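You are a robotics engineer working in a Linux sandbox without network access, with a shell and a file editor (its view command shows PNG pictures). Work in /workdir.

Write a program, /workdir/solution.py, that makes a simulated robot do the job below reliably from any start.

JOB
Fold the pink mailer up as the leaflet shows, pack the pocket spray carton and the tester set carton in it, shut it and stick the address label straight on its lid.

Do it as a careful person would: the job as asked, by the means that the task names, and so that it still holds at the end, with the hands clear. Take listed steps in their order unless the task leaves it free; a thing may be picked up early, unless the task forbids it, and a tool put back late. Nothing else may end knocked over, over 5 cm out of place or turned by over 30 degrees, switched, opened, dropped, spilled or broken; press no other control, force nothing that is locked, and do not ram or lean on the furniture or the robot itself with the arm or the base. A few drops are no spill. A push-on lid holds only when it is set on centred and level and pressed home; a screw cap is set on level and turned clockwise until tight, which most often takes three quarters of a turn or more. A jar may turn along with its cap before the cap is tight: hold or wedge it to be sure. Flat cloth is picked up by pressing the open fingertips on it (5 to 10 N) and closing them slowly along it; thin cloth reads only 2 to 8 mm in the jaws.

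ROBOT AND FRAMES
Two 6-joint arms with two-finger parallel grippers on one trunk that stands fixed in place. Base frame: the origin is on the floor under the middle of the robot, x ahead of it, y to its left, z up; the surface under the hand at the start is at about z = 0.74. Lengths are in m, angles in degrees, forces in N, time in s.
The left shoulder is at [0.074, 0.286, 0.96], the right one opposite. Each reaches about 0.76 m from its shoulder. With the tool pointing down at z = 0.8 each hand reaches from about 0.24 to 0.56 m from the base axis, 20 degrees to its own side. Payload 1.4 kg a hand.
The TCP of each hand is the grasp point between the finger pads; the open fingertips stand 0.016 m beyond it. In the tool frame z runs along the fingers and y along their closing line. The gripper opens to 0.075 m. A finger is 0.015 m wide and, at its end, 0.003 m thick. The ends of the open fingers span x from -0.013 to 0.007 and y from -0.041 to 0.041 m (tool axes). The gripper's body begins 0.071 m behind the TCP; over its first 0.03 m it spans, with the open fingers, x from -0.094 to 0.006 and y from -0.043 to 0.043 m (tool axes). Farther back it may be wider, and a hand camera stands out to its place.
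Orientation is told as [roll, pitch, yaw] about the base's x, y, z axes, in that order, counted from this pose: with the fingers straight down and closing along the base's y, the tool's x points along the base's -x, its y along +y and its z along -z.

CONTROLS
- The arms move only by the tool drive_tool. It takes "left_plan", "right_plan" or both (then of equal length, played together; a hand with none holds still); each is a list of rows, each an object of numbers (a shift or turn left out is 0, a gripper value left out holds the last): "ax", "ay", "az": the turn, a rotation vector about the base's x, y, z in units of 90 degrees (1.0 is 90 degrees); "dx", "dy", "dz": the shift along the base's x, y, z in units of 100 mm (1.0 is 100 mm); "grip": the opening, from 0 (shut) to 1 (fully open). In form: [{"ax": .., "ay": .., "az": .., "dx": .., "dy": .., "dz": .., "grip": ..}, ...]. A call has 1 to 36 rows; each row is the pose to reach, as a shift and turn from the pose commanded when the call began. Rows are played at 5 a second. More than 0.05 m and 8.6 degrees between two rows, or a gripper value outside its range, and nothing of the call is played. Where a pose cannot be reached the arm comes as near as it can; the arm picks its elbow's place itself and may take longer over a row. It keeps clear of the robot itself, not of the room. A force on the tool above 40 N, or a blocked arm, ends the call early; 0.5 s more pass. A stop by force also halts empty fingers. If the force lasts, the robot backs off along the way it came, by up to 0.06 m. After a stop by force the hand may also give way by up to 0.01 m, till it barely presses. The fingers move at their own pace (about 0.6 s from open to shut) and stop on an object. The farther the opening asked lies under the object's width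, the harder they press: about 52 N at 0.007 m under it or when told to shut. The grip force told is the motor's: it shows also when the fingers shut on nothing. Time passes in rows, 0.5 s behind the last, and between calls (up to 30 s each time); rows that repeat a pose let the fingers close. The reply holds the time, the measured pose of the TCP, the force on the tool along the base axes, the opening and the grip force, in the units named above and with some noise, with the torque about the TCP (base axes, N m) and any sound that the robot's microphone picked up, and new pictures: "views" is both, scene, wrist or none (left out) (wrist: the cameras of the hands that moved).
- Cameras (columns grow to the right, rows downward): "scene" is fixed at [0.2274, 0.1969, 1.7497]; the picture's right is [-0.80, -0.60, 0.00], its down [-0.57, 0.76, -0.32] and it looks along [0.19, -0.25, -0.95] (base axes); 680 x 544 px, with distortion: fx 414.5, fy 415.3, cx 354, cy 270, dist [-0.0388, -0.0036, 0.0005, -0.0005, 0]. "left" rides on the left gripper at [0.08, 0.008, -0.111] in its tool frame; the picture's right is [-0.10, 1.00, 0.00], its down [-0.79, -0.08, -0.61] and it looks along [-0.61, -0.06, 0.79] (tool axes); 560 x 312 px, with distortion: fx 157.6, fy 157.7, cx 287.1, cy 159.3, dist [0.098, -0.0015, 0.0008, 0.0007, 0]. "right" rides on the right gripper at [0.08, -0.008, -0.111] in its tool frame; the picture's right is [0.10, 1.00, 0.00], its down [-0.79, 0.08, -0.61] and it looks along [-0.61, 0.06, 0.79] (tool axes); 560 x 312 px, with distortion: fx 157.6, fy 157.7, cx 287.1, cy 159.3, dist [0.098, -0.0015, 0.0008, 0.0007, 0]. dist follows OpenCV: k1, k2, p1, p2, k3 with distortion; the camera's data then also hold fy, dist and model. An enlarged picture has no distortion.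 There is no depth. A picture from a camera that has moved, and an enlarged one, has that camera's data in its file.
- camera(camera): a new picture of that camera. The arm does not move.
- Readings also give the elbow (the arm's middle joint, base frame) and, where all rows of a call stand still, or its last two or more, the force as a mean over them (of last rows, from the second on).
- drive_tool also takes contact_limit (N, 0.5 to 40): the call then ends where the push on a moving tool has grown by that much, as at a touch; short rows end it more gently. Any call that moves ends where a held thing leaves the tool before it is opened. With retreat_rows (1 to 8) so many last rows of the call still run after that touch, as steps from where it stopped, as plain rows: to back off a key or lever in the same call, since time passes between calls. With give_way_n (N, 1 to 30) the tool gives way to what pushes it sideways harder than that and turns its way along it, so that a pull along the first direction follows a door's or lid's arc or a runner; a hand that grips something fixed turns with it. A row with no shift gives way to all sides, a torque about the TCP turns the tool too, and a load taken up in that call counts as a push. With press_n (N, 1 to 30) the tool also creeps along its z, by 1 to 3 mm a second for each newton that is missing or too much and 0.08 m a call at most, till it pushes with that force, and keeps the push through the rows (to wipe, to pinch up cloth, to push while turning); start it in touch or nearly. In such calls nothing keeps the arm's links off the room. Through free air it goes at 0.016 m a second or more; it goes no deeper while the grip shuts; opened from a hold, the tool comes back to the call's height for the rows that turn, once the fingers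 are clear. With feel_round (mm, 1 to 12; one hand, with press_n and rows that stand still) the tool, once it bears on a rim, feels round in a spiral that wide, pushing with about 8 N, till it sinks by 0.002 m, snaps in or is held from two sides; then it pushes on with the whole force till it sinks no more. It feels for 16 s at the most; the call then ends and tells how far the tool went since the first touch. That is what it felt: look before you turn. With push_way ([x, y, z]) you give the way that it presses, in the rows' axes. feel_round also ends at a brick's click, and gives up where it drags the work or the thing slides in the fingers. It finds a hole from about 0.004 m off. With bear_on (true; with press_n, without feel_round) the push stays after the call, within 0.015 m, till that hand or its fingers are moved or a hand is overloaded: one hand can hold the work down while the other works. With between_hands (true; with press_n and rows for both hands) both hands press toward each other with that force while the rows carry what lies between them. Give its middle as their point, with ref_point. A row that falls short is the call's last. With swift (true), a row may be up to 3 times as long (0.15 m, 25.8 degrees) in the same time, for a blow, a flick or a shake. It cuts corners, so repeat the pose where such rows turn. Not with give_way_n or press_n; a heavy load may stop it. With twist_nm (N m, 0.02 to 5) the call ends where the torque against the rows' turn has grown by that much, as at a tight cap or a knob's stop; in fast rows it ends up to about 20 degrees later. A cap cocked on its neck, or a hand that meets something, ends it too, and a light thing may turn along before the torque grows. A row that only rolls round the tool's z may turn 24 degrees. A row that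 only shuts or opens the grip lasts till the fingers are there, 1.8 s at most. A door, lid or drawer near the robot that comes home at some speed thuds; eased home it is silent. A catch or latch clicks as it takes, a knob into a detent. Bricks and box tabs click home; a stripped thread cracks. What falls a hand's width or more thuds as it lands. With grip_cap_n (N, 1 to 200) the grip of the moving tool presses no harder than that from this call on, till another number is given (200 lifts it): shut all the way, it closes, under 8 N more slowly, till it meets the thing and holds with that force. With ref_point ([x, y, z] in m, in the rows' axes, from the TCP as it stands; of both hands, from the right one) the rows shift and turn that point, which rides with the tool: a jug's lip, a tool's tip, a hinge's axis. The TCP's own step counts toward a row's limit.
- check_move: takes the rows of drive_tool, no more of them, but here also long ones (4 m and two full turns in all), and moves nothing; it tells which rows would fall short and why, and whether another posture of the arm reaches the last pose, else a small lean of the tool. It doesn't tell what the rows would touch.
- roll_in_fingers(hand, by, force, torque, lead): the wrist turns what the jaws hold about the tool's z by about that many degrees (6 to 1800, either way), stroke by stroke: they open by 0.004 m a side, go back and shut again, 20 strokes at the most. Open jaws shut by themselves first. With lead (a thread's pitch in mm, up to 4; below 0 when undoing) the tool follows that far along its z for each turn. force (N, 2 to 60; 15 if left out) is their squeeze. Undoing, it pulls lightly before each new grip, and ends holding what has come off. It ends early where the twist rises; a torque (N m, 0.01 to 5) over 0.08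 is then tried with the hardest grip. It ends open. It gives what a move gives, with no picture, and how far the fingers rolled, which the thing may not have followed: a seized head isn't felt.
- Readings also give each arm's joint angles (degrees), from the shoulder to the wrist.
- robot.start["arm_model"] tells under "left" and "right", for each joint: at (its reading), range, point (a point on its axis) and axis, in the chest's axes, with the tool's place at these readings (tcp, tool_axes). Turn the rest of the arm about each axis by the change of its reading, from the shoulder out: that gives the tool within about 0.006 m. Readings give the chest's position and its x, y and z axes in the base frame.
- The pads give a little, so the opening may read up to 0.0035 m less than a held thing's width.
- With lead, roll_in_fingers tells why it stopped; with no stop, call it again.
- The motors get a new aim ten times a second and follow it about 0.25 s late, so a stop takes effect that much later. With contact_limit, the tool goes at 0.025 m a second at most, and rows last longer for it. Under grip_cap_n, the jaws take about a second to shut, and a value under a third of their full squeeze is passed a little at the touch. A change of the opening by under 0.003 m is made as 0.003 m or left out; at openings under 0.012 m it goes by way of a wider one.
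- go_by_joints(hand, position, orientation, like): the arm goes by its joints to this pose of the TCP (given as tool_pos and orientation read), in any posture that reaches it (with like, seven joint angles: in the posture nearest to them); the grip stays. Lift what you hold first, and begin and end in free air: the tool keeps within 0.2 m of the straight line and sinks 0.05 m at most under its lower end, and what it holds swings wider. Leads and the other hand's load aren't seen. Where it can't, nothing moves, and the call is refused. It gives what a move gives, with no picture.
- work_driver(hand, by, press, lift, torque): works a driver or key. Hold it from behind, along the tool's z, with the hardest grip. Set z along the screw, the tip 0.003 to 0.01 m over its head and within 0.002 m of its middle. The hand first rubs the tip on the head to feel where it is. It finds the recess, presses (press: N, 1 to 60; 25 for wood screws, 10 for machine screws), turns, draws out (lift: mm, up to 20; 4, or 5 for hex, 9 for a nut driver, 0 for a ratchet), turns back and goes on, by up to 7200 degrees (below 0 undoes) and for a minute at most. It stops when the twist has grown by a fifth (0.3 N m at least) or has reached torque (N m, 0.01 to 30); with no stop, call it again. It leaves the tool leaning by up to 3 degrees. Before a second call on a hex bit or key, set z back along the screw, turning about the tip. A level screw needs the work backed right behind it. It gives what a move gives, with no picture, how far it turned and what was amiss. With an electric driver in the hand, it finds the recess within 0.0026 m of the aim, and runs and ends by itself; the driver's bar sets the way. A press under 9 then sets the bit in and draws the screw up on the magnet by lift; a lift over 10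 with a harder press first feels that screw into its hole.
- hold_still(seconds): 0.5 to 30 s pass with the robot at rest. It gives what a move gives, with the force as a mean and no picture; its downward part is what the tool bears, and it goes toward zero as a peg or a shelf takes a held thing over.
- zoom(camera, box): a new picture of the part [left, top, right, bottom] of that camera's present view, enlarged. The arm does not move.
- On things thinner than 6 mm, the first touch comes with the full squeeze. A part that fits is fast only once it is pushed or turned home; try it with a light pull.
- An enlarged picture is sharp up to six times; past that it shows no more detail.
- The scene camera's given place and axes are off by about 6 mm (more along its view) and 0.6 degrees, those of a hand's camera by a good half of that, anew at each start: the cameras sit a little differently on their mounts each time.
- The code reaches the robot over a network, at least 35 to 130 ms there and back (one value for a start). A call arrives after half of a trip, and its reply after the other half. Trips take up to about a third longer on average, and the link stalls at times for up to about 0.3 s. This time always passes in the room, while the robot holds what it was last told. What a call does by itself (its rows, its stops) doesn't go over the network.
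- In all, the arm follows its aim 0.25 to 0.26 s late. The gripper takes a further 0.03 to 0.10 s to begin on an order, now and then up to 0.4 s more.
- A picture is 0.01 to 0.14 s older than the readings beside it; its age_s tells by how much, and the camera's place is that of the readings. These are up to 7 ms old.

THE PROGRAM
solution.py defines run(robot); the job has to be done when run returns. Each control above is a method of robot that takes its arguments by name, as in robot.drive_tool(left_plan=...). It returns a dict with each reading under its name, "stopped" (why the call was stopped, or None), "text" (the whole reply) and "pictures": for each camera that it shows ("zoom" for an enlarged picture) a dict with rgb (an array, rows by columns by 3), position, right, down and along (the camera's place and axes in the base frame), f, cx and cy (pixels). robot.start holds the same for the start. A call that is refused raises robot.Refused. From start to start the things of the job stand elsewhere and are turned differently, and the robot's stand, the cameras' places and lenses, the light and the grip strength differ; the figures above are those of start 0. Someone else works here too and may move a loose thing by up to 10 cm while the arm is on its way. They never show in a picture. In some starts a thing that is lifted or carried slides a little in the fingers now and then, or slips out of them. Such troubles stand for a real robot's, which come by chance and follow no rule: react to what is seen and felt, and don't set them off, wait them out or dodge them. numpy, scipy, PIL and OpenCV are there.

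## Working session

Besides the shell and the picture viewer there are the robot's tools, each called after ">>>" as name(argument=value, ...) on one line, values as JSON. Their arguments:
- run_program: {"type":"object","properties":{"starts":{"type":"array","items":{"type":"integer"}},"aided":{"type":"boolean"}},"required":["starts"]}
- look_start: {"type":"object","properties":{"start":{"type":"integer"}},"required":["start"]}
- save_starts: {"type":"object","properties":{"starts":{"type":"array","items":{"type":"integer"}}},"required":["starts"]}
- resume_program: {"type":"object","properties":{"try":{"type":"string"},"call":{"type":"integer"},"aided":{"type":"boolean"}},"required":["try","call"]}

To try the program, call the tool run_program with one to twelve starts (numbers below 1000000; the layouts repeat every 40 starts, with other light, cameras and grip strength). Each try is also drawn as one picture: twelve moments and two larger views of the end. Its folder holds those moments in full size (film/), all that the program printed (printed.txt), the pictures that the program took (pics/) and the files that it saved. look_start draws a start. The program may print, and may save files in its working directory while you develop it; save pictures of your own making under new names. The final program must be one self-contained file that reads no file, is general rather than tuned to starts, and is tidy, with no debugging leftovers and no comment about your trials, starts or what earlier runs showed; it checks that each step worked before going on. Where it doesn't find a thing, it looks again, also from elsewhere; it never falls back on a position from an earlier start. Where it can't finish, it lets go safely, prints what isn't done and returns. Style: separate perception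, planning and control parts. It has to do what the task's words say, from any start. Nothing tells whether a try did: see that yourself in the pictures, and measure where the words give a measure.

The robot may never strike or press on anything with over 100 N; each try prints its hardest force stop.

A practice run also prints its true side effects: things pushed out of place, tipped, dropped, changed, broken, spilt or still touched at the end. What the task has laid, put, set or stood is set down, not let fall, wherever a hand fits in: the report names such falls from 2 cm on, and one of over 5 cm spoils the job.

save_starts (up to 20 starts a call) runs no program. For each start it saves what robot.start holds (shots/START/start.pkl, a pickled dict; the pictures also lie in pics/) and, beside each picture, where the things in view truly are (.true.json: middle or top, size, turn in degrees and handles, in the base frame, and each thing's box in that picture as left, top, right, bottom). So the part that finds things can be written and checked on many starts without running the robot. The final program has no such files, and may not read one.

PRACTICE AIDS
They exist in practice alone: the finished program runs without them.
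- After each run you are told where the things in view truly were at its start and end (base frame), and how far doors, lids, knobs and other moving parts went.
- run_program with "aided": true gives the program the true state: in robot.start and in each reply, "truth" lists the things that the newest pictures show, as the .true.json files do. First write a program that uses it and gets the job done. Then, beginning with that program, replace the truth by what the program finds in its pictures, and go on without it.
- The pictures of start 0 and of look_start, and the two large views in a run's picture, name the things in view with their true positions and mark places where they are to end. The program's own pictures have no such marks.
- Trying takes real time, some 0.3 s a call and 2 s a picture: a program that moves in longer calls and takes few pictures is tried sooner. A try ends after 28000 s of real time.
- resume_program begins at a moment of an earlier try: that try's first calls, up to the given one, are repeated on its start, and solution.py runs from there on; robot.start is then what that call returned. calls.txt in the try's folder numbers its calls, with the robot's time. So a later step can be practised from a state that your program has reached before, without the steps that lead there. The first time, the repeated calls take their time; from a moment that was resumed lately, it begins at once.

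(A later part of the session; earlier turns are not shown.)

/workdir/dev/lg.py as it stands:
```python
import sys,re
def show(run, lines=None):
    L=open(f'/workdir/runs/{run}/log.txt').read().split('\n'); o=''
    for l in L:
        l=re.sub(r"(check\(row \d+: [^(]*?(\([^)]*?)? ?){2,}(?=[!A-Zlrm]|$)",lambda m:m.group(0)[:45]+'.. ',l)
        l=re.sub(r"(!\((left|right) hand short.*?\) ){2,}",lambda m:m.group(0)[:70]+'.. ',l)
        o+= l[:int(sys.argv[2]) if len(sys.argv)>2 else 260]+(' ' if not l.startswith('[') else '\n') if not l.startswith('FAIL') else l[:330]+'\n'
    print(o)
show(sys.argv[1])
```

```bash
cd /workdir && cat src/b_arm.py src/g_ctrl.py
```

```text
# ============================================================== the robot's shape

FULL_GAP = 75.0
TIP = vec(1, 0, 16)
WRIST = vec(-44, 0, -166)
SHOULDER = vec(60, 300, 960)
UPPER_ARM, FOREARM, WRIST_LINK, WRIST_MOTOR, ELBOW_BEND = 264.0, 252.2, 74.0, 62.0, 13.76
JOINT_RANGE = np.array([[-148, 173], [-88, 118], [40, 175], [-88, 88], [2, 178], [-118, 118]])
UP = vec(0, 0, 1)


def arm_places(hand, joints):
    """Forward kinematics, also for stacks: the elbow, the forearm's end, the wrist's motor and the tool's pose."""
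    s = SIDE[hand]
    swing, lift, elbow, pitch, side, roll = np.moveaxis(np.asarray(joints, float)[..., None], -2, 0)
    out = cosd(swing) * (1, 0, 0) - s * sind(swing) * (0, 1, 0)
    fore, bend = lift + elbow - ELBOW_BEND, lift + elbow + pitch
    link = out * sind(bend) + UP * cosd(bend)
    knee = SHOULDER * (1, s, 1) + out * (20 + UPPER_ARM * sind(lift)) + UP * UPPER_ARM * cosd(lift)
    end = knee + FOREARM * (out * sind(fore) + UP * cosd(fore))
    z = link * sind(side) + s * cosd(side) * np.cross(UP, out)
    back = out * cosd(bend) - UP * sind(bend)
    x = back * cosd(roll) - s * sind(roll) * np.cross(z, back)
    tool = np.zeros(x.shape[:-1] + (4, 4))
    tool[..., :3, :3] = np.stack([x, np.cross(z, x), z], -1)
    tool[..., :3, 3], tool[..., 3, 3] = end + link * WRIST_LINK - tool[..., :3, :3] @ WRIST, 1
    return knee, end, end + link * WRIST_LINK - back * WRIST_MOTOR, tool


def tool_pose(hand, joints):
    return arm_places(hand, joints)[-1]


def joints_for(hand, tool):
    """Inverse kinematics, also for stacks; out of reach, it gives the stretched arm."""
    s = SIDE[hand]
    wrist = apply(tool, WRIST) - SHOULDER * (1, s, 1)
    out = wrist * (1, 1, 0) / np.hypot(wrist[..., :1], wrist[..., 1:2])
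    z = tool[..., :3, 2]
    bend = np.degrees(np.arctan2(dot(z, out), z[..., 2])) % 360
    far = dot(wrist, out) - 20 - WRIST_LINK * sind(bend)
    high = wrist[..., 2] - WRIST_LINK * cosd(bend)
    spread = (far ** 2 + high ** 2 - UPPER_ARM ** 2 - FOREARM ** 2) / (2 * UPPER_ARM * FOREARM)
    knee = np.arccos(np.clip(spread, -1, 1))
    lift = np.degrees(np.arctan2(far, high)
                      - np.arctan2(FOREARM * np.sin(knee), UPPER_ARM + FOREARM * np.cos(knee)))
    elbow = np.degrees(knee) + ELBOW_BEND
    x = out * cosd(bend)[..., None] - UP * sind(bend)[..., None]
    side = np.arccos(np.clip(s * dot(z, np.cross(UP, out)), -1, 1))
    roll = np.arctan2(dot(tool[..., :3, 0], np.cross(z, x)), dot(tool[..., :3, 0], x))
    return np.stack([-s * np.degrees(np.arctan2(out[..., 1], out[..., 0])), lift, elbow,
                     bend - lift - elbow, np.degrees(side), -s * np.degrees(roll)], -1)


def joint_room(hand, tool):
    """Degrees left before the first joint meets its end; the elbow's end is put short of the stretched arm."""
    joints = joints_for(hand, tool)
    return np.minimum(joints - JOINT_RANGE[:, 0], JOINT_RANGE[:, 1] - joints).min(-1)


def lean(hand, inward=0.0, forward=0.0, yaw=0.0):
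    """Tool axes with the fingers tilted from straight down towards the middle and ahead."""
    s = SIDE[hand]
    return turn((-s * inward, 0, 0)) @ turn((0, -forward, 0)) @ turn((0, 0, s * yaw)) @ DOWN


def within_reach(hand, tool, room=8):
    """The pose, drawn towards the arm's own place as far as is needed to reach it."""
    way = unit((vec(300, SIDE[hand] * 280, 0) - tool[:3, 3]) * (1, 1, 0))
    options = [pose(way * shift) @ tool for shift in range(0, 300, 10)]
    return next((option for option in options if joint_room(hand, option) >= room), options[-1])


def tip_at(point, rotation, across=0.0):
    """The tool pose with the fingertips at a point, or the spot `across` from their middle."""
    return pose(point - rotation @ (TIP + (0, across, 0)), rotation)


def tip_slopes(hand, joints):
    """How the fingertips move with each joint, in metres per radian."""
    tips = apply(tool_pose(hand, joints + np.eye(7, 6) * 0.01), TIP)
    return (tips[:6] - tips[6]).T / np.radians(0.01) / 1000


def within_range(joints, room=3):
    return np.clip(joints, JOINT_RANGE[:, 0] + room, JOINT_RANGE[:, 1] - room)


def nearest_in_range(hand, joints):
    """Joint angles within their range that keep the fingertips in place and turn the tool least."""
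    goal, found = tool_pose(hand, joints), within_range(joints)
    for _ in range(6 * (found != joints).any()):
        errors = np.array([np.append(apply(tool, TIP) - apply(goal, TIP), turn_of(tool[:3, :3] @ goal[:3, :3].T) / 5)
                           for tool in tool_pose(hand, found + np.eye(7, 6) * 0.01)])
        slopes = (errors[:6] - errors[6]).T / 0.01
        pushed_out = within_range(found + np.sign(joints - found) * 0.1) == found
        step = np.linalg.solve(slopes.T @ slopes + np.diag(0.01 + 1e6 * pushed_out * (found != joints)),
                               -slopes.T @ errors[6])
        found = within_range(found + np.clip(step, -10, 10))
    return found


def hand_balls(gap):
    """Balls (x, y, z, radius) in tool axes that fill the hand and its camera."""
    finger = [(1, 12, 5.5), (-3, 0, 8), (-4, -15, 11), (-22, -16, 10), (-8, -36, 14),
              (-36, -36, 14), (-9, -55, 16), (-42, -55, 16), (-78, -55, 15)]
    wide = max(43, gap / 2 + 28) - 15
    return np.array(
        [(x, s * (gap / 2 + radius * (0.4 - z / 110)), z, radius)
         for x, z, radius in finger for s in (1, -1)]
        + [(x, y, -73, 16) for x in (-80, -56, -32, -8) for y in (-wide, 0, wide)]
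        + [(-44, 0, -105, 31), (-44, 0, -132, 31), (*WRIST, 46),
           (25, 0, -100, 12), (55, 0, -112, 12), (85, 0, -118, 24)])


def arm_balls(hand, tools, on_hand):
    """For a stack of tool poses, the centres and radii of balls that fill hand and forearm."""
    knee, end, motor, _ = arm_places(hand, joints_for(hand, tools))
    forearm = end[:, None] + (knee - end)[:, None] * np.linspace(0, 1, 6)[:, None]
    return (np.concatenate([apply(tools, on_hand[:, :3]), motor[:, None], forearm], 1),
            np.append(on_hand[:, 3], [35] + [42] * 6))


def whole_arm_balls(hand, tool, on_hand):
    """The same for one pose, with the upper arm."""
    centres, radii = arm_balls(hand, tool[None], on_hand)
    upper_arm = np.linspace(SHOULDER * (1, SIDE[hand], 1), centres[0, -1], 6)
    return np.vstack([centres[0], upper_arm]), np.append(radii, [45] * 6)


class Stop:
    """A point on a hand's way: pose, opening, the force to exert, speed to it and rest there."""

    def __init__(self, tool=None, gap=None, push=(0, 0, 0), speed=120.0, rest=0.0):
        self.tool, self.gap, self.push = tool, gap, np.asarray(push, float)
        self.speed, self.rest = speed, rest

    def but(self, **changes):
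        return Stop(**{**vars(self), **changes})

    def placed(self, frame):
        return self.but(tool=frame @ self.tool, push=frame[:3, :3] @ self.push)

    def moved(self, shift, **changes):
        return self.but(tool=pose(shift) @ self.tool, **changes)


# ============================================================== control

ROWS_PER_SECOND = 5
ROWS_PER_CALL = 36
JOINT_STIFFNESS = vec(80, 80, 80, 10, 10, 10)
UNSEEN_GIVE = 0.1
MOST_GIVE = 15
MOST_LAG = 102
TURN_SPEED = 36
SHORTFALL = 0.035
NO_BALLS = np.zeros((0, 4))


def missed_by(text):
    return max(map(float, re.findall(r'short by ([\d.]+) m', text)), default=0)


class Arm:
    """One arm: what its motors read, what it was told, and how far both are from the truth."""

    def __init__(self, hand):
        self.hand = hand
        self.offsets = np.zeros(6)
        self.mount = np.zeros(6)
        self.sag = np.zeros(6)
        self.cargo = NO_BALLS
        self.reading = self.joints = self.gap = self.command = self.aim = None
        self.command_guessed = False

    def balls(self, gap):
        """The balls in tool axes that fill the hand and what it carries."""
        return np.vstack([hand_balls(gap), self.cargo])

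    def update(self, reply):
        hand = self.hand
        angles = Rotation.from_euler('xyz', reply[hand + '_orientation'], degrees=True)
        self.reading = pose(vec(*reply[hand + '_tool_pos']) * 1000, angles.as_matrix() @ DOWN)
        self.gap, self.joints = reply[hand + '_finger_gap'] * 1000, reply[hand + '_joint angles']

    def relax(self):
        """Take the measured pose as the commanded one, as the robot roughly does after a stop."""
        self.command, self.command_guessed = self.reading, self.aim is not None
        self.aim = Stop(self.tool, self.aim.gap if self.aim else min(self.gap, FULL_GAP))

    def fall_short(self, by):
        """The robot has held its command back by so many millimetres, but does not tell which way."""
        shift, swing = (self.command - self.reading)[:3, 3], turn_of((self.command @ inverse(self.reading))[:3, :3])
        part = max(0, 1 - by / max(np.linalg.norm(shift), 1))
        self.command = pose(self.reading[:3, 3] + shift * part, turn(swing * part) @ self.reading[:3, :3])
        self.aim, self.command_guessed = Stop(self.tool, self.aim.gap, self.aim.push * part), True

    def recalibrate(self, offsets, mount):
        self.offsets, self.mount = offsets, mount
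        self.aim = self.commanded_stop()

    def commanded_stop(self):
        """Where the command that stands takes the hand in free air."""
        return Stop(self.shifted(self.command, self.offsets - self.sag), self.aim.gap)

    def learn_sag(self, rate=0.6):
        """In free air, what the joints lag behind their aim is made up for from now on."""
        if joint_room(self.hand, self.reading) > 2:
            self.sag = np.clip(self.sag + rate * self.give, -2, 2)

    def shifted(self, tool, offsets):
        joints = joints_for(self.hand, tool)
        return tool_pose(self.hand, joints + offsets) @ inverse(tool_pose(self.hand, joints)) @ tool

    @property
    def give(self):
        """How far the joints lie behind their command because of a load."""
        return joints_for(self.hand, self.command) - joints_for(self.hand, self.reading) - self.sag

    @property
    def tool(self):
        return self.shifted(self.reading, self.offsets - UNSEEN_GIVE * self.give)

    @property
    def tip(self):
        return apply(self.tool, TIP)

    @property
    def lag(self):
        """How far the fingertips are from where they were sent."""
        return apply(self.aim.tool, TIP) - self.tip

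    def push_for(self, shift):
        """The added force that moves the fingertips by `shift` under an unchanged load."""
        slopes = tip_slopes(self.hand, joints_for(self.hand, self.reading))
        return np.linalg.solve(slopes / JOINT_STIFFNESS @ slopes.T, shift / 1000)

    def command_for(self, stop):
        joints, give = joints_for(self.hand, stop.tool), 0
        if stop.push.any():
            slopes = tip_slopes(self.hand, joints)
            give = np.degrees(stop.push @ slopes / JOINT_STIFFNESS) * (1 + UNSEEN_GIVE)
            lag = 1000 * np.linalg.norm(slopes @ np.radians(give))
            give /= max(1, np.linalg.norm(give) / MOST_GIVE, lag / MOST_LAG)
        return self.shifted(stop.tool, nearest_in_range(self.hand, joints + give + self.sag - self.offsets) - joints)

    @staticmethod
    def rows_for(first, last):
        """How many rows the robot needs, with a margin, for the way between two commands."""
        return max(np.linalg.norm((last - first)[:3, 3]) / 42,
                   np.linalg.norm(turn_of(last[:3, :3] @ first[:3, :3].T)) / 7.8)

    def leg(self, here, there, fewest):
        """The stops that lead from one to the other, one for each row."""
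        start, end = apply(here.tool, TIP), apply(there.tool, TIP)
        swing = turn_of(there.tool[:3, :3] @ here.tool[:3, :3].T)
        count = int(np.ceil(max(
            ROWS_PER_SECOND * np.linalg.norm(end - start) / there.speed,
            ROWS_PER_SECOND * np.linalg.norm(swing) / TURN_SPEED, np.linalg.norm(there.push - here.push) / 3,
            self.rows_for(self.command_for(here), self.command_for(there)), fewest) - 0.01))
        rows = [Stop(tip_at(start + (end - start) * part, turn(swing * part) @ here.tool[:3, :3]),
                     here.gap + (there.gap - here.gap) * part, here.push + (there.push - here.push) * part)
                for part in np.arange(1, count + 1) / count]
        return rows + rows[-1:] * round(there.rest * ROWS_PER_SECOND)

    def legs(self, stops, least=None):
        """For each stop, the rows that lead there, no fewer than `least` says."""
        here, legs = self.aim, []
        for stop, fewest in zip(stops, least or [1] * len(stops)):
            there = stop.but(tool=here.tool if stop.tool is None else stop.tool,
                             gap=here.gap if stop.gap is None else stop.gap)
            legs.append(self.leg(here, there, fewest))
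            here = there
        mismatch = self.rows_for(self.command, self.command_for(self.aim))
        if mismatch > 0.1:
            legs[0][:0] = self.leg(self.commanded_stop(), self.aim.but(speed=200), mismatch)
        return legs

    def plan(self, rows):
        """The rows as drive_tool takes them."""
        keys = ('dx', 'dy', 'dz', 'ax', 'ay', 'az', 'grip')
        plan, swing = [], vec(0, 0, 0)
        for row in rows:
            command = self.command_for(row)
            before, swing = swing, turn_of(command[:3, :3] @ self.command[:3, :3].T)
            if np.linalg.norm(swing - before) > 180:
                swing = swing - 360 * unit(swing)
            values = *(command - self.command)[:3, 3] / 100, *swing / 90, np.clip(row.gap / FULL_GAP, 0, 1)
            plan.append(dict(zip(keys, map(float, values))))
        return plan


class Rig:
    """Both arms and the cameras, in true millimetres."""

    def __init__(self, robot):
        self.robot = robot
        self.arms = {hand: Arm(hand) for hand in HANDS}
        self.scene_place = vec(*robot.start['pictures']['scene']['position']) * 1000
        self.scene_error = np.eye(4)
        self.gains = {camera: white_balance(picture['rgb'])
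                      for camera, picture in robot.start['pictures'].items()}
        self.heard = ''
        self.take(robot.start)
        for arm in self.arms.values():
            arm.relax()

    def __getitem__(self, hand):
        return self.arms[hand]

    def take(self, reply):
        for hand, arm in self.arms.items():
            if hand + '_tool_pos' in reply:
                arm.update(reply)
        self.heard += reply['text']
        return reply

    def move(self, ways, in_step=False, resumes=6, **options):
        """Play each hand's stops, `in_step` stop by stop; False if that was cut short."""
        least = None
        if in_step:
            least = [max(map(len, pair)) for pair in zip(*(self[hand].legs(ways[hand]) for hand in HANDS))]
        rows = {hand: sum(self[hand].legs(stops, least), []) for hand, stops in ways.items()}
        count = max(map(len, rows.values()))
        rows = {hand: way + way[-1:] * (count - len(way)) for hand, way in rows.items()}
        for first in range(0, count, ROWS_PER_CALL):
            plans = {hand + '_plan': self[hand].plan(way[first:first + ROWS_PER_CALL])
                     for hand, way in rows.items()}
            try:
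                reply = self.take(self.robot.drive_tool(**plans, **options))
            except self.robot.Refused:
                return False
            text, stopped = reply['text'], reply['stopped']
            cut = re.search(r'(?:stopped in|the arm can:) row (\d+)', stopped or text)
            played = min(count, first + (int(cut[1]) if cut else ROWS_PER_CALL))
            for hand, way in rows.items():
                self[hand].aim, self[hand].command = way[played - 1], self[hand].command_for(way[played - 1])
            if cut or stopped:
                rest = {hand: rows.get(hand, [])[played:] or [arm.aim] for hand, arm in self.arms.items()}
                short = missed_by(text)
                for hand, arm in self.arms.items():
                    if stopped:
                        arm.relax()
                    elif hand + ' hand out of reach' in text:
                        arm.fall_short(short * 1000)
                if not stopped and played == count:
                    return short < SHORTFALL
                harmless = 'held thing left' in stopped if stopped else short < SHORTFALL
                return harmless and resumes > 0 and self.move(rest, resumes=resumes - 1, **options)
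        return True

    def confirm_command(self, hand):
        """In free air, give the command outright if it is only guessed at or the joints belie it."""
        arm = self[hand]
        if (arm.command_guessed or abs(arm.give + arm.sag).max() > 1.5) and joint_room(hand, arm.command) > 5:
            angles = Rotation.from_matrix(arm.command[:3, :3] @ DOWN.T).as_euler('xyz', degrees=True)
            with suppress(self.robot.Refused):
                self.take(self.robot.go_by_joints(hand=hand, position=(arm.command[:3, 3] / 1000).tolist(),
                                                  orientation=angles.tolist(), like=list(arm.joints)))
                arm.command_guessed = False

    def would_miss(self, hand, stops):
        """By how many metres the robot would keep the hand from these stops."""
        picked = stops[::-(len(stops) // ROWS_PER_CALL + 1)][::-1]
        try:
            text = self.robot.check_move(**{hand + '_plan': self[hand].plan(picked)})['text']
        except self.robot.Refused:
            return 0.001
        return max(0.001, missed_by(text)) if 'fall short' in text else 0

    def view(self, camera, box=None):
        """A new picture, placed where its camera truly is as far as that is known."""
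        if box is None:
            picture = self.robot.camera(camera=camera)['pictures'][camera]
        else:
            picture = self.robot.zoom(camera=camera, box=[int(b) for b in box])['pictures']['zoom']
        return self.placed(camera, picture)

    def placed(self, camera, picture):
        view = View(picture, self.gains[camera])
        if camera == 'scene':
            view.frame = self.scene_error @ view.told
        else:
            arm = self[camera]
            view.hand, view.reading, view.gap = camera, arm.reading, arm.gap
            view.frame = camera_place(view, arm.tool, arm.mount)
        for hand, arm in self.arms.items():
            view.hide_behind(*whole_arm_balls(hand, arm.tool, arm.balls(arm.gap)))
        return view

    def place_again(self, view):
        """Put an earlier picture where the newest calibration says that it was taken."""
        if view.hand:
            arm = self[view.hand]
            view.frame = camera_place(view, arm.shifted(view.reading, arm.offsets), arm.mount)
        else:
            view.frame = self.scene_error @ view.told
```

```bash
cd /workdir && cat src/c_see.py
```

```text
# ============================================================== perception: pictures

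GREEN, PINK, GREY = vec(-0.24, -0.16), vec(0.30, 0.04), vec(0, 0)
TABLE_LIGHT = 4.3


def hues(rgb, gains=1.0):
    """Redness, blueness and lightness as logarithms, and red less green."""
    soft = cv2.GaussianBlur(np.asarray(rgb, np.float32), (0, 0), 0.7)
    red, green, blue = np.moveaxis((soft + 5) * np.float32(gains), 2, 0)
    return np.log(red / green), np.log(blue / green), np.log((red + green + blue) / 3), red - green


def white_balance(rgb):
    """Gains that bring the green table, the pink blank and grey things to their usual colours."""
    redness, blueness, light, _ = hues(rgb)
    casts = np.arange(-0.4, 0.41, 0.01)
    score = 0
    for hue in (GREEN, PINK, GREY):
        counts = np.histogram2d(redness.ravel(), blueness.ravel(), casts + hue[:, None])[0]
        score = score + np.log(cv2.GaussianBlur(counts, (0, 0), 2) + 3)
    red, blue = casts[list(np.unravel_index(score.argmax(), score.shape))] + GREEN
    table = np.hypot(redness - red, blueness - blue) < 0.07
    if not table.any():
        return np.ones(3)
    red, blue, bright = (np.median(image[table]) for image in (redness, blueness, light))
    return np.exp(TABLE_LIGHT - bright + vec(GREEN[0] - red, 0, GREEN[1] - blue))


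class View:
    """A picture, the place of its camera and the colours that tell things apart."""

    def __init__(self, picture, gains):
        self.rgb = np.asarray(picture['rgb'])
        axes = np.stack([picture['right'], picture['down'], picture['along']], 1)
        self.told = pose(vec(*picture['position']) * 1000, Rotation.from_matrix(axes).as_matrix())
        self.frame = self.told
        self.focal = vec(picture['f'], picture.get('fy', picture['f']))
        self.centre = vec(picture['cx'], picture['cy'])
        self.distortion = picture.get('dist')
        self.hand = self.reading = self.gap = None
        redness, blueness, self.light, self.flush = hues(self.rgb, gains)
        violet = blueness > 0.1 + 0.6 * redness
        plain = (redness > -0.13) & (redness < 0.15)
        paper = cv2.morphologyEx(np.uint8(plain & (self.light > 4.75)), cv2.MORPH_CLOSE, np.ones((7, 7))) > 0
        self.colours = {
            'green': (redness < -0.13) & (blueness < -0.03) & (self.light > 3.3),
            'pink': (redness > 0.17) & (blueness > -0.22) & ~violet & (self.light > 3.3),
            'purple': (redness > 0.1) & violet & (self.light > 3.8),
            'orange': (redness > 0.25) & (blueness < -0.35) & (self.light > 3.8),
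            'white': plain & paper,
            'dim': ~paper & (self.light < 4.6),
            'dark': plain & ~paper & (self.light < 4.6)}
        self.clear = np.ones(self.light.shape, np.uint8)

    def project(self, points, frame=None):
        local = apply(inverse(self.frame if frame is None else frame), points)
        x, y = np.moveaxis(local[..., :2] / np.maximum(local[..., 2:], 5), -1, 0)
        if self.distortion is not None:
            k1, k2, p1, p2 = self.distortion[:4]
            r2 = np.minimum(x * x + y * y, 6)
            scale = 1 + k1 * r2 + k2 * r2 * r2
            x, y = (x * scale + 2 * p1 * x * y + p2 * (r2 + 2 * x * x),
                    y * scale + p1 * (r2 + 2 * y * y) + 2 * p2 * x * y)
        return np.stack([x, y], -1) * self.focal + self.centre

    def depth(self, points):
        return (points - self.frame[:3, 3]) @ self.frame[:3, 2]

    def box_round(self, points, border=6):
        pixels = self.project(points)
        size = vec(*self.light.shape[::-1])
        return [*np.clip(pixels.min(0) - border, 0, size - 20),
                *np.clip(pixels.max(0) + border, 20, size)]

    def cover(self, polygons):
        """The pixels that polygons in the room cover."""
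        mask = np.zeros(self.light.shape, np.uint8)
        for polygon in polygons:
            if self.depth(polygon).max() > 20:
                cv2.fillPoly(mask, [np.round(self.project(polygon) * 8).astype(np.int32)], 1, shift=3)
        return mask

    def hide_behind(self, centres, radii):
        """Leave out what these balls hide."""
        ahead = self.depth(centres) > radii
        rays = centres[ahead] - self.frame[:3, 3]
        first = np.cross(rays, self.frame[:3, 0])
        axes = np.stack([first, np.cross(rays, first)], 1)
        axes *= radii[ahead, None, None] / np.linalg.norm(axes, axis=2, keepdims=True)
        self.clear &= 1 - self.cover(centres[ahead, None] + arc((0, 0), 1.1, 0, 324, 10) @ axes)

    def background(self, colour):
        """Where there is surely no thing of this colour."""
        others = {'white': ('pink', 'dim'), 'pink': ('white',)}.get(colour, ('pink',))
        return np.any([self.colours[other] for other in ('green', *others)], 0)

    def votes(self, colour):
        return (np.float32(self.colours[colour]) - self.background(colour)) * self.clear

    def read(self, image, points):
        """The image's values at points in the room; zero where they are out of sight."""
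        return sample(image, self.project(points)) * (self.depth(points) > 20)


def sample(image, pixels):
    pixels = np.asarray(pixels, np.float32)
    if not pixels.size:
        return pixels[..., 0]
    grid = pixels.reshape(-1, 1, 2) if pixels.ndim < 3 else pixels
    return cv2.remap(np.float32(image), grid, None, cv2.INTER_LINEAR).reshape(pixels.shape[:-1])


def level_grid(low, high, cell, height):
    """Points on a level plane, x down the rows and y along the columns."""
    return np.stack(np.meshgrid(np.arange(low[0], high[0], cell), np.arange(low[1], high[1], cell),
                                [height], indexing='ij'), -1)[:, :, 0]


def nudge(values, centre=vec(0, 0, 0)):
    """A small rigid motion: three shifts, then three turns about a centre."""
    return pose(values[:3]) @ about(centre, values[3:6])


def flat_shift(values):
    return pose((values[0], values[1], 0), turn((0, 0, values[2])))


def solve(misfit, start, spread, scale=np.inf, rounds=3):
    """Robust least squares with a Gaussian prior. Gives the values and their information."""
    values = np.array(start, float)
    weights = np.asarray(spread, float) ** -2
    for _ in range(rounds):
        errors = misfit(values)
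        slopes = np.stack([(misfit(values + step) - errors) / 0.02
                           for step in np.eye(len(values)) * 0.02], 1)
        trusted = slopes.T / (1 + (errors / scale) ** 2)
        information = trusted @ slopes + np.diag(weights)
        values -= np.linalg.solve(information, trusted @ errors + weights * values)
    return values, information


# ============================================================== perception: things

CELL = 4.0
WORK_AREA = vec(130, -620), vec(780, 520)


class Face:
    """A flat polygon with points along its edges and all over it."""

    def __init__(self, outline):
        self.outline = outline = np.array(outline, float)
        self.edge, self.ways = along_edges(outline, 4)
        self.middle = outline.mean(0)
        axes = np.linalg.svd(outline - self.middle)[2]
        self.axes, self.normal = axes[:2], axes[2]
        self.hull = ConvexHull((outline - self.middle) @ self.axes.T).equations
        size = abs(outline - self.middle).max() * 1.5
        grid = self.middle + level_grid((-size, -size), (size, size), CELL, 0).reshape(-1, 3) @ axes
        self.spots = grid[self.holds(grid)]

    def holds(self, points):
        flat = (points - self.middle) @ self.axes.T
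        return (flat @ self.hull[:, :2].T + self.hull[:, 2] < 0).all(1)

    def hides(self, eye, points):
        here, there = (eye - self.middle) @ self.normal, (points - self.middle) @ self.normal
        crossing = eye + (points - eye) * (here / (here - there + 1e-9))[:, None]
        return (there * np.sign(here) < -CARD) & self.holds(crossing)


class Shape:
    """What a thing looks like: faces of one colour, which folds may move."""

    def __init__(self, colour, outlines, thickness=0.0, frames=None):
        self.colour, self.thickness = colour, thickness
        self.faces = {name: Face(outline) for name, outline in outlines.items()}
        self.frames = frames or (lambda base, folds: dict.fromkeys(outlines, base))

    @classmethod
    def slab(cls, colour, size):
        top = np.array([(-1, -1, 1), (1, -1, 1), (1, 1, 1), (-1, 1, 1)]) * size * (0.5, 0.5, 1)
        outlines = {'top': top}
        for k in range(4 if size[2] else 0):
            outlines[k] = [top[k - 1], top[k], top[k] * (1, 1, 0), top[k - 1] * (1, 1, 0)]
        return cls(colour, outlines)

    def points(self, part, base, folds):
        return np.vstack([apply(frame, getattr(self.faces[name], part))
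                          for name, frame in self.frames(base, folds).items()])

    def silhouette(self, view, frames):
        return view.cover(apply(frames[name], face.edge) for name, face in self.faces.items())


MAILER = Shape('pink', {name: panel.outline for name, panel in PANELS.items()}, CARD, panel_frames)
SHAPES = {'spray': Shape.slab('purple', CARTONS['spray']), 'tester': Shape.slab('orange', CARTONS['tester']),
          'label': Shape.slab('white', vec(*LABEL, 0))}


def around(base, reach):
    return base[:2, 3] - reach, base[:2, 3] + reach


def search(views, shape, yaws, area=WORK_AREA, height=TABLE, folds={}):
    """Rough pose of a level thing by the votes of its colour, and how well it matches (up to 1)."""
    spots = shape.points('spots', np.eye(4), folds)
    weights = np.ones(len(spots))
    if np.ptp(spots[:, 2]) < 20:
        near = level_grid(spots.min(0) - 30, spots.max(0) + 30, CELL, spots[:, 2].max()).reshape(-1, 3)
        halo = near[abs(cKDTree(spots[:, :2]).query(near[:, :2])[0] - 16) < 8]
        spots, weights = np.vstack([spots, halo]), np.append(weights, [-0.5] * len(halo))
    levels = np.round(spots[:, 2] / 9) * 9
    half = int(np.linalg.norm(spots[:, :2], axis=1).max() / CELL) + 2
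    charts = {}
    for level in np.unique(levels):
        grid = level_grid(area[0] - half * CELL, area[1] + half * CELL, CELL, height + level)
        votes = np.float32([view.read(view.votes(shape.colour), grid) for view in views])
        charts[level] = votes.sum(0) / np.maximum(abs(votes).sum(0), 1)
    best = (None, -np.inf)
    for yaw in yaws:
        cells = np.round((spots @ turn((0, 0, yaw)).T)[:, :2] / CELL).astype(int) + half
        scores = 0
        for level, chart in charts.items():
            template = np.zeros((2 * half + 1,) * 2, np.float32)
            np.add.at(template, tuple(cells[levels == level].T), weights[levels == level])
            scores = scores + cv2.matchTemplate(chart, template, cv2.TM_CCORR) / abs(weights).sum()
        if scores.max() > best[1]:
            place = area[0] + CELL * np.array(np.unravel_index(scores.argmax(), scores.shape))
            best = (pose((*place, height), turn((0, 0, yaw))), scores.max())
    return best


def agreement(views, shape, base, folds={}):
    """How far the colours that are seen bear out a pose, from -1 to 1; near 0 if few are seen."""
    spots = shape.points('spots', base, folds)
    votes = np.array([view.read(view.votes(shape.colour), spots) for view in views])
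    return votes.sum() / max(abs(votes).sum(), len(spots) / 6)


def explained(views, shape, base, folds):
    """The pixels of the thing's colour that a pose accounts for, less those of others that it covers."""
    return sum((view.votes(shape.colour) * shape.silhouette(view, shape.frames(base, folds))).sum() for view in views)


def edge_normals(view, points, ways):
    pixels = view.project(points)
    normals = (view.project(points + ways) - pixels)[:, ::-1] * (1, -1)
    return pixels, normals / (np.linalg.norm(normals, axis=1, keepdims=True) + 1e-9)


def strongest_step(steps, allowed, offsets):
    """Place and size of the best step along each search line, near ones preferred."""
    score = steps * allowed * (1 - 0.3 * abs(offsets) / offsets[-1])
    line = np.arange(len(steps))
    best = np.clip(score.argmax(1), 1, len(offsets) - 2)
    before, at, after = (steps[line, best + k] for k in (-1, 0, 1))
    fine = np.clip(0.5 * (before - after) / np.minimum(before - 2 * at + after, -1e-6), -1, 1)
    return offsets[best] + fine * (offsets[1] - offsets[0]), score[line, best]


def match_outline(view, shape, frames, reach):
    """Where the outline really lies, within `reach` mm: for each face its points, pixels, normals."""
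    mask, matches = shape.silhouette(view, frames), {}
    contrast = np.exp(view.light) if shape.colour == 'white' else view.flush
    own, other = view.colours[shape.colour], view.background(shape.colour) * view.clear
    for name, face in shape.faces.items():
        points = apply(frames[name], face.edge)
        pixels, normals = edge_normals(view, points, face.ways @ frames[name][:3, :3].T)
        outward = sample(mask, pixels - 2.5 * normals) - sample(mask, pixels + 2.5 * normals)
        used = (abs(outward) > 0.9) & (view.read(view.clear, points) > 0.99)
        if not used.any():
            continue
        points, pixels, normals = points[used], pixels[used], (normals * np.sign(outward)[:, None])[used]
        span = int(np.clip(reach * view.focal[0] / np.median(view.depth(points)), 3, 60))
        offsets = np.arange(-span - 3, span + 3.1, 0.5)
        lines = pixels[:, None] + normals[:, None] * offsets[:, None]
        values = sample(contrast, lines)
        allowed = (sample(own, lines)[:, :-12] > 0.5) & (sample(other, lines)[:, 12:] > 0.5)
        shift, size = strongest_step(values[:, 4:-8] - values[:, 8:-4], allowed, offsets[6:-6])
        outer = np.sign(dot(view.project(points + frames[name][:3, :3] @ face.normal) - pixels, normals))
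        local = face.edge[used] + outer[:, None] * face.normal * shape.thickness / 2
        found = size > 6
        if found.any():
            matches[name] = (local[found], (pixels + normals * shift[:, None])[found], normals[found])
    return matches


def fit_outline(views, shape, model, spread, reach):
    """Fit the values for which `model` gives a pose and folds.

    Gives the values, their information and the number of outline points that agree."""
    values, information, agreed = np.zeros(len(spread)), None, 0
    for part in (1, 0.75, 0.5, 0.3, 0.15, 0.1):
        frames = shape.frames(*model(values))
        matches = [(view, name, *match) for view in views
                   for name, match in match_outline(view, shape, frames, reach * part).items()]
        if sum(len(match[2]) for match in matches) < 12:
            return values, information, 0

        def misfit(trial):
            frames = shape.frames(*model(trial))
            return np.concatenate([dot(view.project(apply(frames[name], local)) - pixels, normals)
                                   for view, name, local, pixels, normals in matches])

        scale = max(0.7, np.median(abs(misfit(values))) * 1.5, 3 * part)
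        values, information = solve(misfit, values, spread, scale, rounds=2)
        agreed = int((abs(misfit(values)) < 1.5).sum())
    return values, information, agreed


def refine(views, shape, base, folds={}, loose={}):
    """A closer pose of a thing, its folds with the `loose` ones fitted, and the points that agree."""
    def model(values):
        return base @ flat_shift(values), {**folds, **{
            name: folds.get(name, 0) + change for name, change in zip(loose, values[3:])}}

    values, _, agreed = fit_outline(views, shape, model, [3.5, 3.5, 1.75, *loose.values()], 14)
    return *model(values), agreed


def refine_with_height(view, shape, place, reach, unsure):
    """A closer pose of a thing whose height is `unsure` by some millimetres, and the points that agree."""
    def model(values):
        return pose(values[:3]) @ place @ flat_shift((0, 0, values[3])), {}

    values, _, agreed = fit_outline([view], shape, model, (reach / 3.5, reach / 3.5, unsure, 2), reach)
    return model(values)[0], agreed


def locate(views, shape, base, folds={}, loose={}):
    """Pose and folds of a thing last known at `base`, also if it was moved; None if it isn't seen."""
    found = refine(views, shape, base, folds, loose)
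    if agreement(views, shape, *found[:2]) < 0.93:
        rough = search(views, shape, yaw_of(base) + np.arange(-36, 37, 6), around(base, 124),
                       base[2, 3], folds)[0]
        other = refine(views, shape, rough, folds, loose)
        if explained(views, shape, *other[:2]) > 1.03 * explained(views, shape, *found[:2]):
            found = other
    return found[:2] if agreement(views, shape, *found[:2]) > 0.7 and found[2] >= 20 else None


def was_moved(views, shape, base, folds={}):
    """Whether pictures from close by, which may show little of a thing, speak against its pose."""
    spots = shape.points('spots', base, folds)
    votes = np.array([view.read(view.votes(shape.colour), spots) for view in views])
    found, _, agreed = refine(views, shape, base, folds)
    return (votes < 0).sum() > 0.12 * max(abs(votes).sum(), 60) or (agreed > 25 and apart(found, base, 50) > 10)


def fold_evidence(view, base, folds):
    """How well a picture bears out the mailer's shape: the area of the right colour, and its edges."""
    frames = panel_frames(base, folds)
    pixel = view.depth(base[:3, 3]) / view.focal[0]
    area = explained([view], MAILER, base, folds) * pixel ** 2
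    points = np.vstack([apply(frames[name], face.edge) for name, face in MAILER.faces.items()])
    ways = np.vstack([face.ways @ frames[name][:3, :3].T for name, face in MAILER.faces.items()])
    seen = view.read(view.clear, points) > 0.99
    for name, face in MAILER.faces.items():
        back = inverse(frames[name])
        seen &= ~face.hides(apply(back, view.frame[:3, 3]), apply(back, points))
    pixels, normals = edge_normals(view, points[seen], ways[seen])
    once = np.unique(np.round(pixels * pixel / CELL), axis=0, return_index=True)[1]
    pixels, normals = pixels[once], normals[once]
    across = sample(view.light, pixels[:, None] + normals[:, None] * np.arange(-3.0, 4)[:, None])
    steps = abs(across[:, 2:] - across[:, :-2]).max(1)
    return area / 40 + (np.minimum(steps / 0.12, 1) - 0.4).sum()


def fit_fold(views, base, folds, loose, creases, angles):
    """Pose and folds of the mailer when some creases, all alike, may stand at any of these angles."""
    def evidence(fit):
        return sum(fold_evidence(view, *fit) for view in views)

    fits = []
    for place, others in filter(None, [(base, folds), locate(views, MAILER, base, folds, loose)]):
        best = max(((place, {**others, **dict.fromkeys(creases, angle)}) for angle in angles), key=evidence)
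        fits += [best, refine(views, MAILER, *best, loose)[:2]]
    return max(fits, key=evidence)


class Table:
    """The table's near and left edges, and the distance to what stands at its back."""

    LOW, HIGH, BACK = vec(60, -560), vec(900, 620), 470

    def __init__(self, views, covered):
        grid = level_grid(self.LOW, self.HIGH, CELL, TABLE)
        green = np.any([view.read(view.colours['green'], grid) > 0.9 for view in views], 0)
        free = cv2.morphologyEx(np.uint8(green), cv2.MORPH_OPEN, np.ones((3, 3)))
        self.near = grid[np.argmax(free.sum(1) > 30), 0, 0]
        self.left = grid[0, ::-1][np.argmax(free.sum(0)[::-1] > 30), 1]
        for block in covered:
            free |= block.distance(grid) < 14
        blocked = (free == 0) & (grid[..., 0] > self.BACK) & (grid[..., 1] < self.left - 10)
        blocked = cv2.morphologyEx(np.uint8(blocked), cv2.MORPH_OPEN, np.ones((21, 21)))
        self.room = CELL * (cv2.distanceTransform(1 - blocked, cv2.DIST_L2, 5)
                            - cv2.distanceTransform(blocked, cv2.DIST_L2, 5))

    def distance(self, points):
        cells = np.clip((points[..., :2] - self.LOW) / CELL, 0, vec(*self.room.shape) - 1).astype(int)
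        return self.room[cells[..., 0], cells[..., 1]] + np.maximum(points[..., 2] - TABLE, 0) / 5

    def inset(self, points):
        return np.minimum(points[..., 0] - self.near, self.left - points[..., 1])


# ============================================================== perception: the robot's own errors


def camera_place(view, tool, mount):
    on_hand = inverse(view.reading) @ view.told
    return tool @ nudge(mount, on_hand[:3, 3]) @ on_hand


def camera_from_blank(view, base):
    """Where the camera is if the flat blank lies at `base`, with its information; or None."""
    centre = base[:3, 3]
    values, information, agreed = fit_outline(
        [view], MAILER, lambda values: (inverse(nudge(values, centre)) @ base, {}),
        vec(12, 12, 12, 4, 4, 4), 30)
    return (nudge(values, centre) @ view.frame, information) if agreed >= 70 else None


def fingertip_pixels(view):
    """The outermost pixel of each open finger in a hand camera's enlarged picture."""
    on_hand = inverse(view.reading) @ view.told
    found = []
    for s in (1, -1):
        corner = vec(3.5, s * (view.gap / 2 + 1.5), 14.5)
        guess, root = view.project([corner, corner + (0, s * 1.5, -15)], on_hand)
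        dark = cv2.morphologyEx(np.uint8(view.colours['dark']), cv2.MORPH_OPEN, np.ones((3, 3)))
        labels = cv2.connectedComponents(dark)[1]
        rows, columns = np.nonzero(labels)
        near = np.hypot(columns - guess[0], rows - guess[1]) < 70
        if near.sum() < 200:
            continue
        finger = np.bincount(labels[rows[near], columns[near]]).argmax()
        pixels = np.stack([columns, rows], 1)[near & (labels[rows, columns] == finger)]
        way = unit(guess - root)
        ahead = pixels @ way
        end = pixels[ahead > ahead.max() - 4].mean(0)
        end = end + way * (ahead.max() - end @ way)
        beyond = end + np.array(arc((0, 0), 14, -70, 70, 7)) @ [way, way[::-1] * (1, -1)]
        if sample(view.colours['pink'], beyond).min() > 0.5 and np.linalg.norm(end - guess) < 45:
            found.append((corner, end))
    return found


class Survey:
    """Finds the errors of the joints and cameras from pictures of the flat blank."""

    SCENE, BLANK = vec(7, 7, 10, 0.7, 0.7, 0.7), vec(80, 80, 8)
    ARM = vec(1.2, 1.5, 1.5, 2, 2, 2, 3, 3, 3, 0.4, 0.4, 0.4)
    PLAY = vec(1.3, 1.6, 1.0, 0.22, 0.22, 0.25)

    def __init__(self, rig):
        self.rig = rig
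        self.values = np.zeros(30)
        self.placings, self.sightings, self.fingertips = [], [], []

    @property
    def blank(self):
        return self.placings[-1] @ flat_shift(self.values[-3:])

    def blank_lies_at(self, base):
        self.placings.append(base)
        self.values = np.append(self.values, (0, 0, 0))

    def forget_placing(self):
        self.sightings = [entry for entry in self.sightings if entry[1] < len(self.placings) - 1]

    def add_picture(self, view, rough=False):
        """Use a picture of the blank, `rough` if its camera's place is in doubt; False if it won't do."""
        base = self.blank
        if rough:
            base = search([view], MAILER, yaw_of(base) + np.arange(-12, 13, 4), around(base, 110))[0]
        fit = camera_from_blank(view, base)
        if fit is None:
            return False
        frame, information = fit
        covariance = np.linalg.inv(information)
        if view.hand:
            lever = np.eye(6)
            lever[:3, 3:] = np.cross(np.eye(3), view.reading[:3, 3] - base[:3, 3]) * np.pi / 180
            covariance += lever @ np.diag(self.PLAY ** 2) @ lever.T
        whiten = np.linalg.cholesky(np.linalg.inv(covariance)).T
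        self.sightings.append((view, len(self.placings) - 1, inverse(base) @ frame, whiten))
        return True

    def add_fingertips(self, view):
        self.fingertips += [(view, corner, pixel) for corner, pixel in fingertip_pixels(view)]

    @staticmethod
    def of_arm(values, hand):
        first = 6 + 12 * HANDS.index(hand)
        return values[first:first + 6], values[first + 6:first + 12]

    def misfit(self, values):
        errors = []
        for view, placing, seen, whiten in self.sightings:
            base = self.placings[placing] @ flat_shift(values[30 + 3 * placing:])
            if view.hand:
                offsets, mount = self.of_arm(values, view.hand)
                frame = camera_place(view, self.rig[view.hand].shifted(view.reading, offsets), mount)
            else:
                frame = nudge(values, view.told[:3, 3]) @ view.told
            off, centre = base @ seen @ inverse(frame), base[:3, 3]
            errors.append(whiten @ np.append(apply(off, centre) - centre, turn_of(off[:3, :3])))
        for view, corner, pixel in self.fingertips:
            on_hand = camera_place(view, np.eye(4), self.of_arm(values, view.hand)[1])
            errors.append((view.project(corner, on_hand) - pixel) / 2)
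        return np.concatenate(errors)

    def settle(self):
        spread = np.concatenate([self.SCENE, self.ARM, self.ARM] + [self.BLANK] * len(self.placings))
        self.values = solve(self.misfit, self.values, spread, scale=4, rounds=2)[0]
        for hand in HANDS:
            self.rig[hand].recalibrate(*self.of_arm(self.values, hand))
        self.rig.scene_error = nudge(self.values, self.rig.scene_place)
```

```bash
cd /workdir && python dev/lg.py 213_start230 900 | tail -8; python dev/lg.py 213_start233 900 | tail -6; sed -n 495,570p runs/213_start230/calls.txt | cut -c1-200; ls runs/213_start230/pics | tail -40
```

```text
fold_tuck l m<-3,-4,0 T48/50> L=-2 T=50 [s21 476]
shut_lid l l<-1,-6,-0> m<-3,-5,-0 L91/91 w+90/101> B=91 L=91 T=88 [s22 499]
FAIL take_label: the label is still on the feeder r<-1,0,-1 w+90/101> la<7,1,-0> MOVED la<7,1,-0> 
take_label CLEAR@518(the label is still on the feeder) r<-1,0,-1 w+90/101> la<7,2,0> MOVED la<8,2,0> !!STOP@541(stopped in row 24 (right hand): the held thing left the tool; the comm)  [s23 543]
lay_label  [s24 551]
FAIL press_label: the label does not lie straight on the lid la<-1,2,0> on(12,31,-16) la<-1,1,3> on(12,31,-14) 
FAIL press_label: the label does not lie straight on the lid CLEAR@563(the label does not lie straight on the lid) la<-2,-0,3> on(13,31,-14) la<-1,2,-0> on(13,31,-17) 
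GAVE UP in step 25: the label does not lie straight on the lid END t=1098 i+84 i-96 t+95 t-84 sp(0,14,0)z11 te(2,1,180)z29 la(13,31,-17)z60 RSS 281  
shut_lid l l<-1,-2,0> m<-3,-1,1 L90/92 w-90/101 w+90/100> L=92 T=88 [s22 506]
take_label r<1,-1,0 w-90/101 w+90/100> la<1,2,0>  [s23 518]
lay_label  [s24 525]
FAIL press_label: the label does not lie straight on the lid la<1,1,-0> on(20,15,1) la<1,0,-0> on(20,15,0) 
FAIL press_label: the label does not lie straight on the lid CLEAR@537(the label does not lie straight on the lid) la<-0,-1,0> on(20,15,1) la<1,1,-0> on(20,15,0) 
GAVE UP in step 25: the label does not lie straight on the lid END t=1149 i-95 t-84 sp(3,13,0)z11 te(-1,5,-179)z29 la(19,15,1)z60 RSS 289  
495 937.5 s drive_tool
496 937.5 s camera
497 939.0 s camera
498 939.2 s check_move
499 942.6 s drive_tool
500 942.8 s check_move
501 946.4 s drive_tool
502 946.4 s camera
503 946.8 s camera
504 947.0 s check_move
505 949.6 s drive_tool
506 949.6 s camera
507 949.8 s check_move
508 953.4 s drive_tool
509 953.4 s camera
510 953.5 s camera
511 953.7 s check_move
512 957.3 s drive_tool
513 957.3 s camera
514 957.5 s check_move
515 961.1 s drive_tool
516 961.1 s camera
517 969.0 s drive_tool
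518 969.0 s camera
519 969.1 s zoom
520 969.9 s drive_tool
521 970.6 s drive_tool
522 970.8 s check_move
523 976.0 s drive_tool
524 976.2 s check_move
525 979.8 s drive_tool
526 979.9 s camera
527 980.2 s camera
528 980.4 s check_move
529 983.0 s drive_tool
530 983.0 s camera
531 983.2 s check_move
532 986.8 s drive_tool
533 986.9 s camera
534 987.0 s camera
535 987.1 s check_move
536 990.7 s drive_tool
537 990.8 s camera
538 991.0 s check_move
539 994.8 s drive_tool
540 994.8 s camera
541 1000.5 s drive_tool
542 1003.5 s drive_tool
543 1003.6 s camera
544 1003.8 s check_move
545 1007.0 s drive_tool
546 1007.7 s go_by_joints
547 1007.8 s camera
548 1009.4 s drive_tool
549 1009.4 s zoom
550 1017.5 s drive_tool
551 1023.9 s drive_tool
552 1024.1 s check_move
553 1027.5 s drive_tool
554 1027.5 s camera
555 1028.2 s check_move
556 1029.9 s drive_tool
557 1030.0 s camera
558 1037.9 s drive_tool
559 1045.7 s drive_tool
560 1052.7 s drive_tool
561 1052.9 s check_move
562 1054.5 s drive_tool
563 1054.5 s camera
564 1055.0 s zoom
565 1055.8 s drive_tool
566 1056.6 s drive_tool
567 1056.8 s check_move
568 1060.8 s drive_tool
569 1061.0 s check_move
570 1065.0 s drive_tool
562_scene.json
562_scene.png
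565_right.json
565_right.png
568_right.json
568_right.png
569_scene.json
569_scene.png
572_right.json
572_right.png
575_right.json
575_right.png
578_right.json
578_right.png
582_right.json
582_right.png
584_zoom.json
584_zoom.png
589_right.json
589_right.png
592_right.json
592_right.png
599_right.json
599_right.png
600_zoom.json
600_zoom.png
607_right.json
607_right.png
610_right.json
610_right.png
616_right.json
616_right.png
621_left.json
621_left.png
622_right.json
622_right.png
623_scene.json
623_scene.png
624_zoom.json
624_zoom.png
```

```bash
cd /workdir && cat src/h_job.py; sed -n 100,150p src/f_places.py; cat dev/x1.py | head -120
```

```text
# ============================================================== control: the job

FULL_GRIP = 200


class Hands:
    """Moves of the two hands about the mailer and the other things."""

    def __init__(self, robot):
        self.rig = Rig(robot)
        self.base = None
        self.folds = {}
        self.table = None
        self.places = {}
        self.holds = {}

    def move(self, ways, **options):
        require(self.rig.move(ways, **options), 'a hand was stopped on its way')

    def go(self, hand, *stops, **options):
        self.move({hand: list(stops)}, **options)

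    def obstacles(self, *left_out):
        blocks = [thing_block(name, place) for name, place in self.places.items() if name not in left_out]
        return blocks + [self.table] * (self.table is not None)

    def room(self, hand, gap=FULL_GAP):
        other = self.rig[OTHER[hand]]
        blocks = [TABLE_TOP, *self.obstacles()]
        if self.base is not None:
            blocks += mailer_blocks(self.base, self.folds)
        return Room(hand, self.rig[hand].balls(gap), blocks, arm_balls(
            other.hand, other.aim.tool[None], np.vstack([GUARD_BALL, hand_balls(other.gap)])),
            self.table if len(self.rig[hand].cargo) else None)

    def travel(self, hand, goal):
        """Through free air to a stop."""
        arm = self.rig[hand]
        gap = arm.aim.gap if goal.gap is None or len(arm.cargo) else goal.gap
        room = self.room(hand, max(gap, arm.gap))
        best = np.inf, None
        for path in plan_travel(room, arm.aim.tool, goal.tool)[:6]:
            gaps = np.interp(range(len(path)), (len(path) * 0.3, len(path) * 0.7), (arm.aim.gap, gap))
            way = [Stop(tool, opening, speed=190) for tool, opening in zip(path, gaps)] + [Stop(goal.tool, gap)]
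            best = min(best, (self.rig.would_miss(hand, way), way), key=lambda option: option[0])
            if best[0] == 0:
                break
        require(best[0] < SHORTFALL, f'the {hand} hand cannot get where it is needed')
        self.go(hand, *best[1], **({} if len(arm.cargo) else {'grip_cap_n': FULL_GRIP}))
        self.rig.confirm_command(hand)
        arm.learn_sag()

    def park(self, *hands):
        for hand in hands:
            self.let_go(hand)
            goal = plan_rest(hand, self.rig.scene_place)
            if np.linalg.norm((self.rig[hand].aim.tool - goal)[:3, 3]) > 5:
                self.travel(hand, Stop(goal))

    def play(self, hand, way, **options):
        self.go(hand, *(stop.placed(self.base) for stop in way), **options)

    def work(self, hand, way, **options):
        """Go to the start of a way that is given in the mailer's axes and follow it."""
        self.travel(hand, way[0].placed(self.base))
        self.play(hand, way[1:], **options)

    def back_off(self, hand, shift):
        """Ease the push, then draw back."""
        here = Stop(self.rig[hand].tool)
        self.go(hand, here, here.moved(shift))

    def let_go(self, hand):
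        """Free the mailer from a hand that pinches it or presses on it."""
        if hand in self.holds:
            place, way_back = self.holds.pop(hand)
            here = Stop(self.rig[hand].tool)
            self.go(hand, here, *[here.but(gap=44, rest=0.4)] * (place in GRIPS),
                    here.moved(self.base[:3, :3] @ way_back, speed=100))

    def stand_clear(self):
        """Take the load off both hands, free them and park them."""
        for hand in HANDS:
            arm = self.rig[hand]
            arm.cargo = NO_BALLS
            with suppress(Failure):
                cramped = Room(hand, hand_balls(arm.gap), []).clearances(arm.tool[None]).min() < 30
                steeper = about(arm.tip, (0, 15, 0)) @ pose(UP * arm.gap / 6) if cramped else np.eye(4)
                self.go(hand, Stop(steeper @ arm.tool))
                pinches = arm.aim.gap < arm.gap - 0.5
                if hand not in self.holds and (pinches or self.room(hand).clearances(arm.tool[None]).min() < 5):
                    self.go(hand, Stop(gap=min(arm.gap + 14, FULL_GAP), rest=0.4))
                    self.back_off(hand, UP * 15 - arm.tool[:3, 2] * 50)
        for hand in HANDS * 2:
            with suppress(Failure):
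                self.park(hand)

    def insist(self, step, *details, tries=3):
        """Do a step, which checks its own result, until it has worked."""
        for attempt in range(1, tries + 1):
            try:
                return step(*details)
            except Failure:
                if attempt == tries:
                    raise
                self.stand_clear()
    return Stage(LID_LEFT, {}, {'left': left, 'right': sum(front_wall_way(), hold_down_way('right'))},
                 np.vstack([BASE_CORNERS * (0.8, 1, 1), (0, TUCK_END + 5, 0)]))


def lid_stage(hand, grip=None):
    """Both hands fold the wings, `hand` shuts the lid and the right one lays the label."""
    ways = {each: holding_way(each, 'tuck', TRAY) + wing_way(each) for each in HANDS}
    lid = LidWays(hand, {'tuck': 48})
    ways[hand] += tuck_way(hand) + lid.bend() + lid.swing() + lid.home()
    ways[OTHER[hand]] += anchor_way(OTHER[hand]) + side_anchor_way(OTHER[hand])
    if grip:
        ways['right'] += [stop.placed(LABEL_SPOT) for stop in grip.lay_way()]
    return Stage(LID_AWAY, TRAY, ways)


def plan_label(table, label, bases):
    """The grip that best takes the label and lays it on the mailer at one of these poses.

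    Gives the grips with their costs at each pose."""
    options = []
    for flip in (-1, 1):
        for askew in (0, -15, 15, -30, 30, -45, 45, -53, 53, -60, 60):
            def taking(slope):
                grip = LabelGrip(slope, askew, flip)
                tools = label @ np.array([stop.tool for stop in grip.take_way()])
                trunk = Room('right', hand_balls(30), []).clearances(tools).min()
                return (shortfall(joint_room('right', tools).min(), 10, 2.5) + shortfall(trunk, 26, 3)
                        + ((slope - 58) / 8) ** 2 + (askew / 25) ** 2), slope

            cost, slope = min(map(taking, range(40, 76, 5)))
            options.append((cost, LabelGrip(slope, askew, flip)))
    rated = []
    for cost, grip in sorted(options, key=lambda option: option[0])[:8]:
        stage = Stage(LID_AWAY, SHUT, {'right': [stop.placed(LABEL_SPOT) for stop in grip.lay_way()]})
        rated.append((grip, cost + sum(stage.costs(bases, table, {'label': label}).values())))
    return rated


def plan_finish(table, label):
    """Which hand shuts the lid and how the label is gripped, so that one place suits both."""
    bases = candidate_places(LID_AWAY)
    shutting = {hand: lid_stage(hand).rating(bases, table, {'label': label}) + 2 * (hand == 'right')
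                for hand in HANDS}
    options = [((shutting[hand] + costs).min(), hand, grip)
               for grip, costs in plan_label(table, label, bases) for hand in HANDS]
    return min(options, key=lambda option: option[0])[1:]


def plan_slide(stage, start, goal, table, places):
    """Poses on a way over the table from start to goal that keeps the stage clear of things."""
    swing = wrap(yaw_of(goal) - yaw_of(start))
def run(robot):
    job = begin(robot); watch(job); phases(job); snap(job, size=110)
    import resource; log(f'RSS {resource.getrusage(0).ru_maxrss // 1024}')
```

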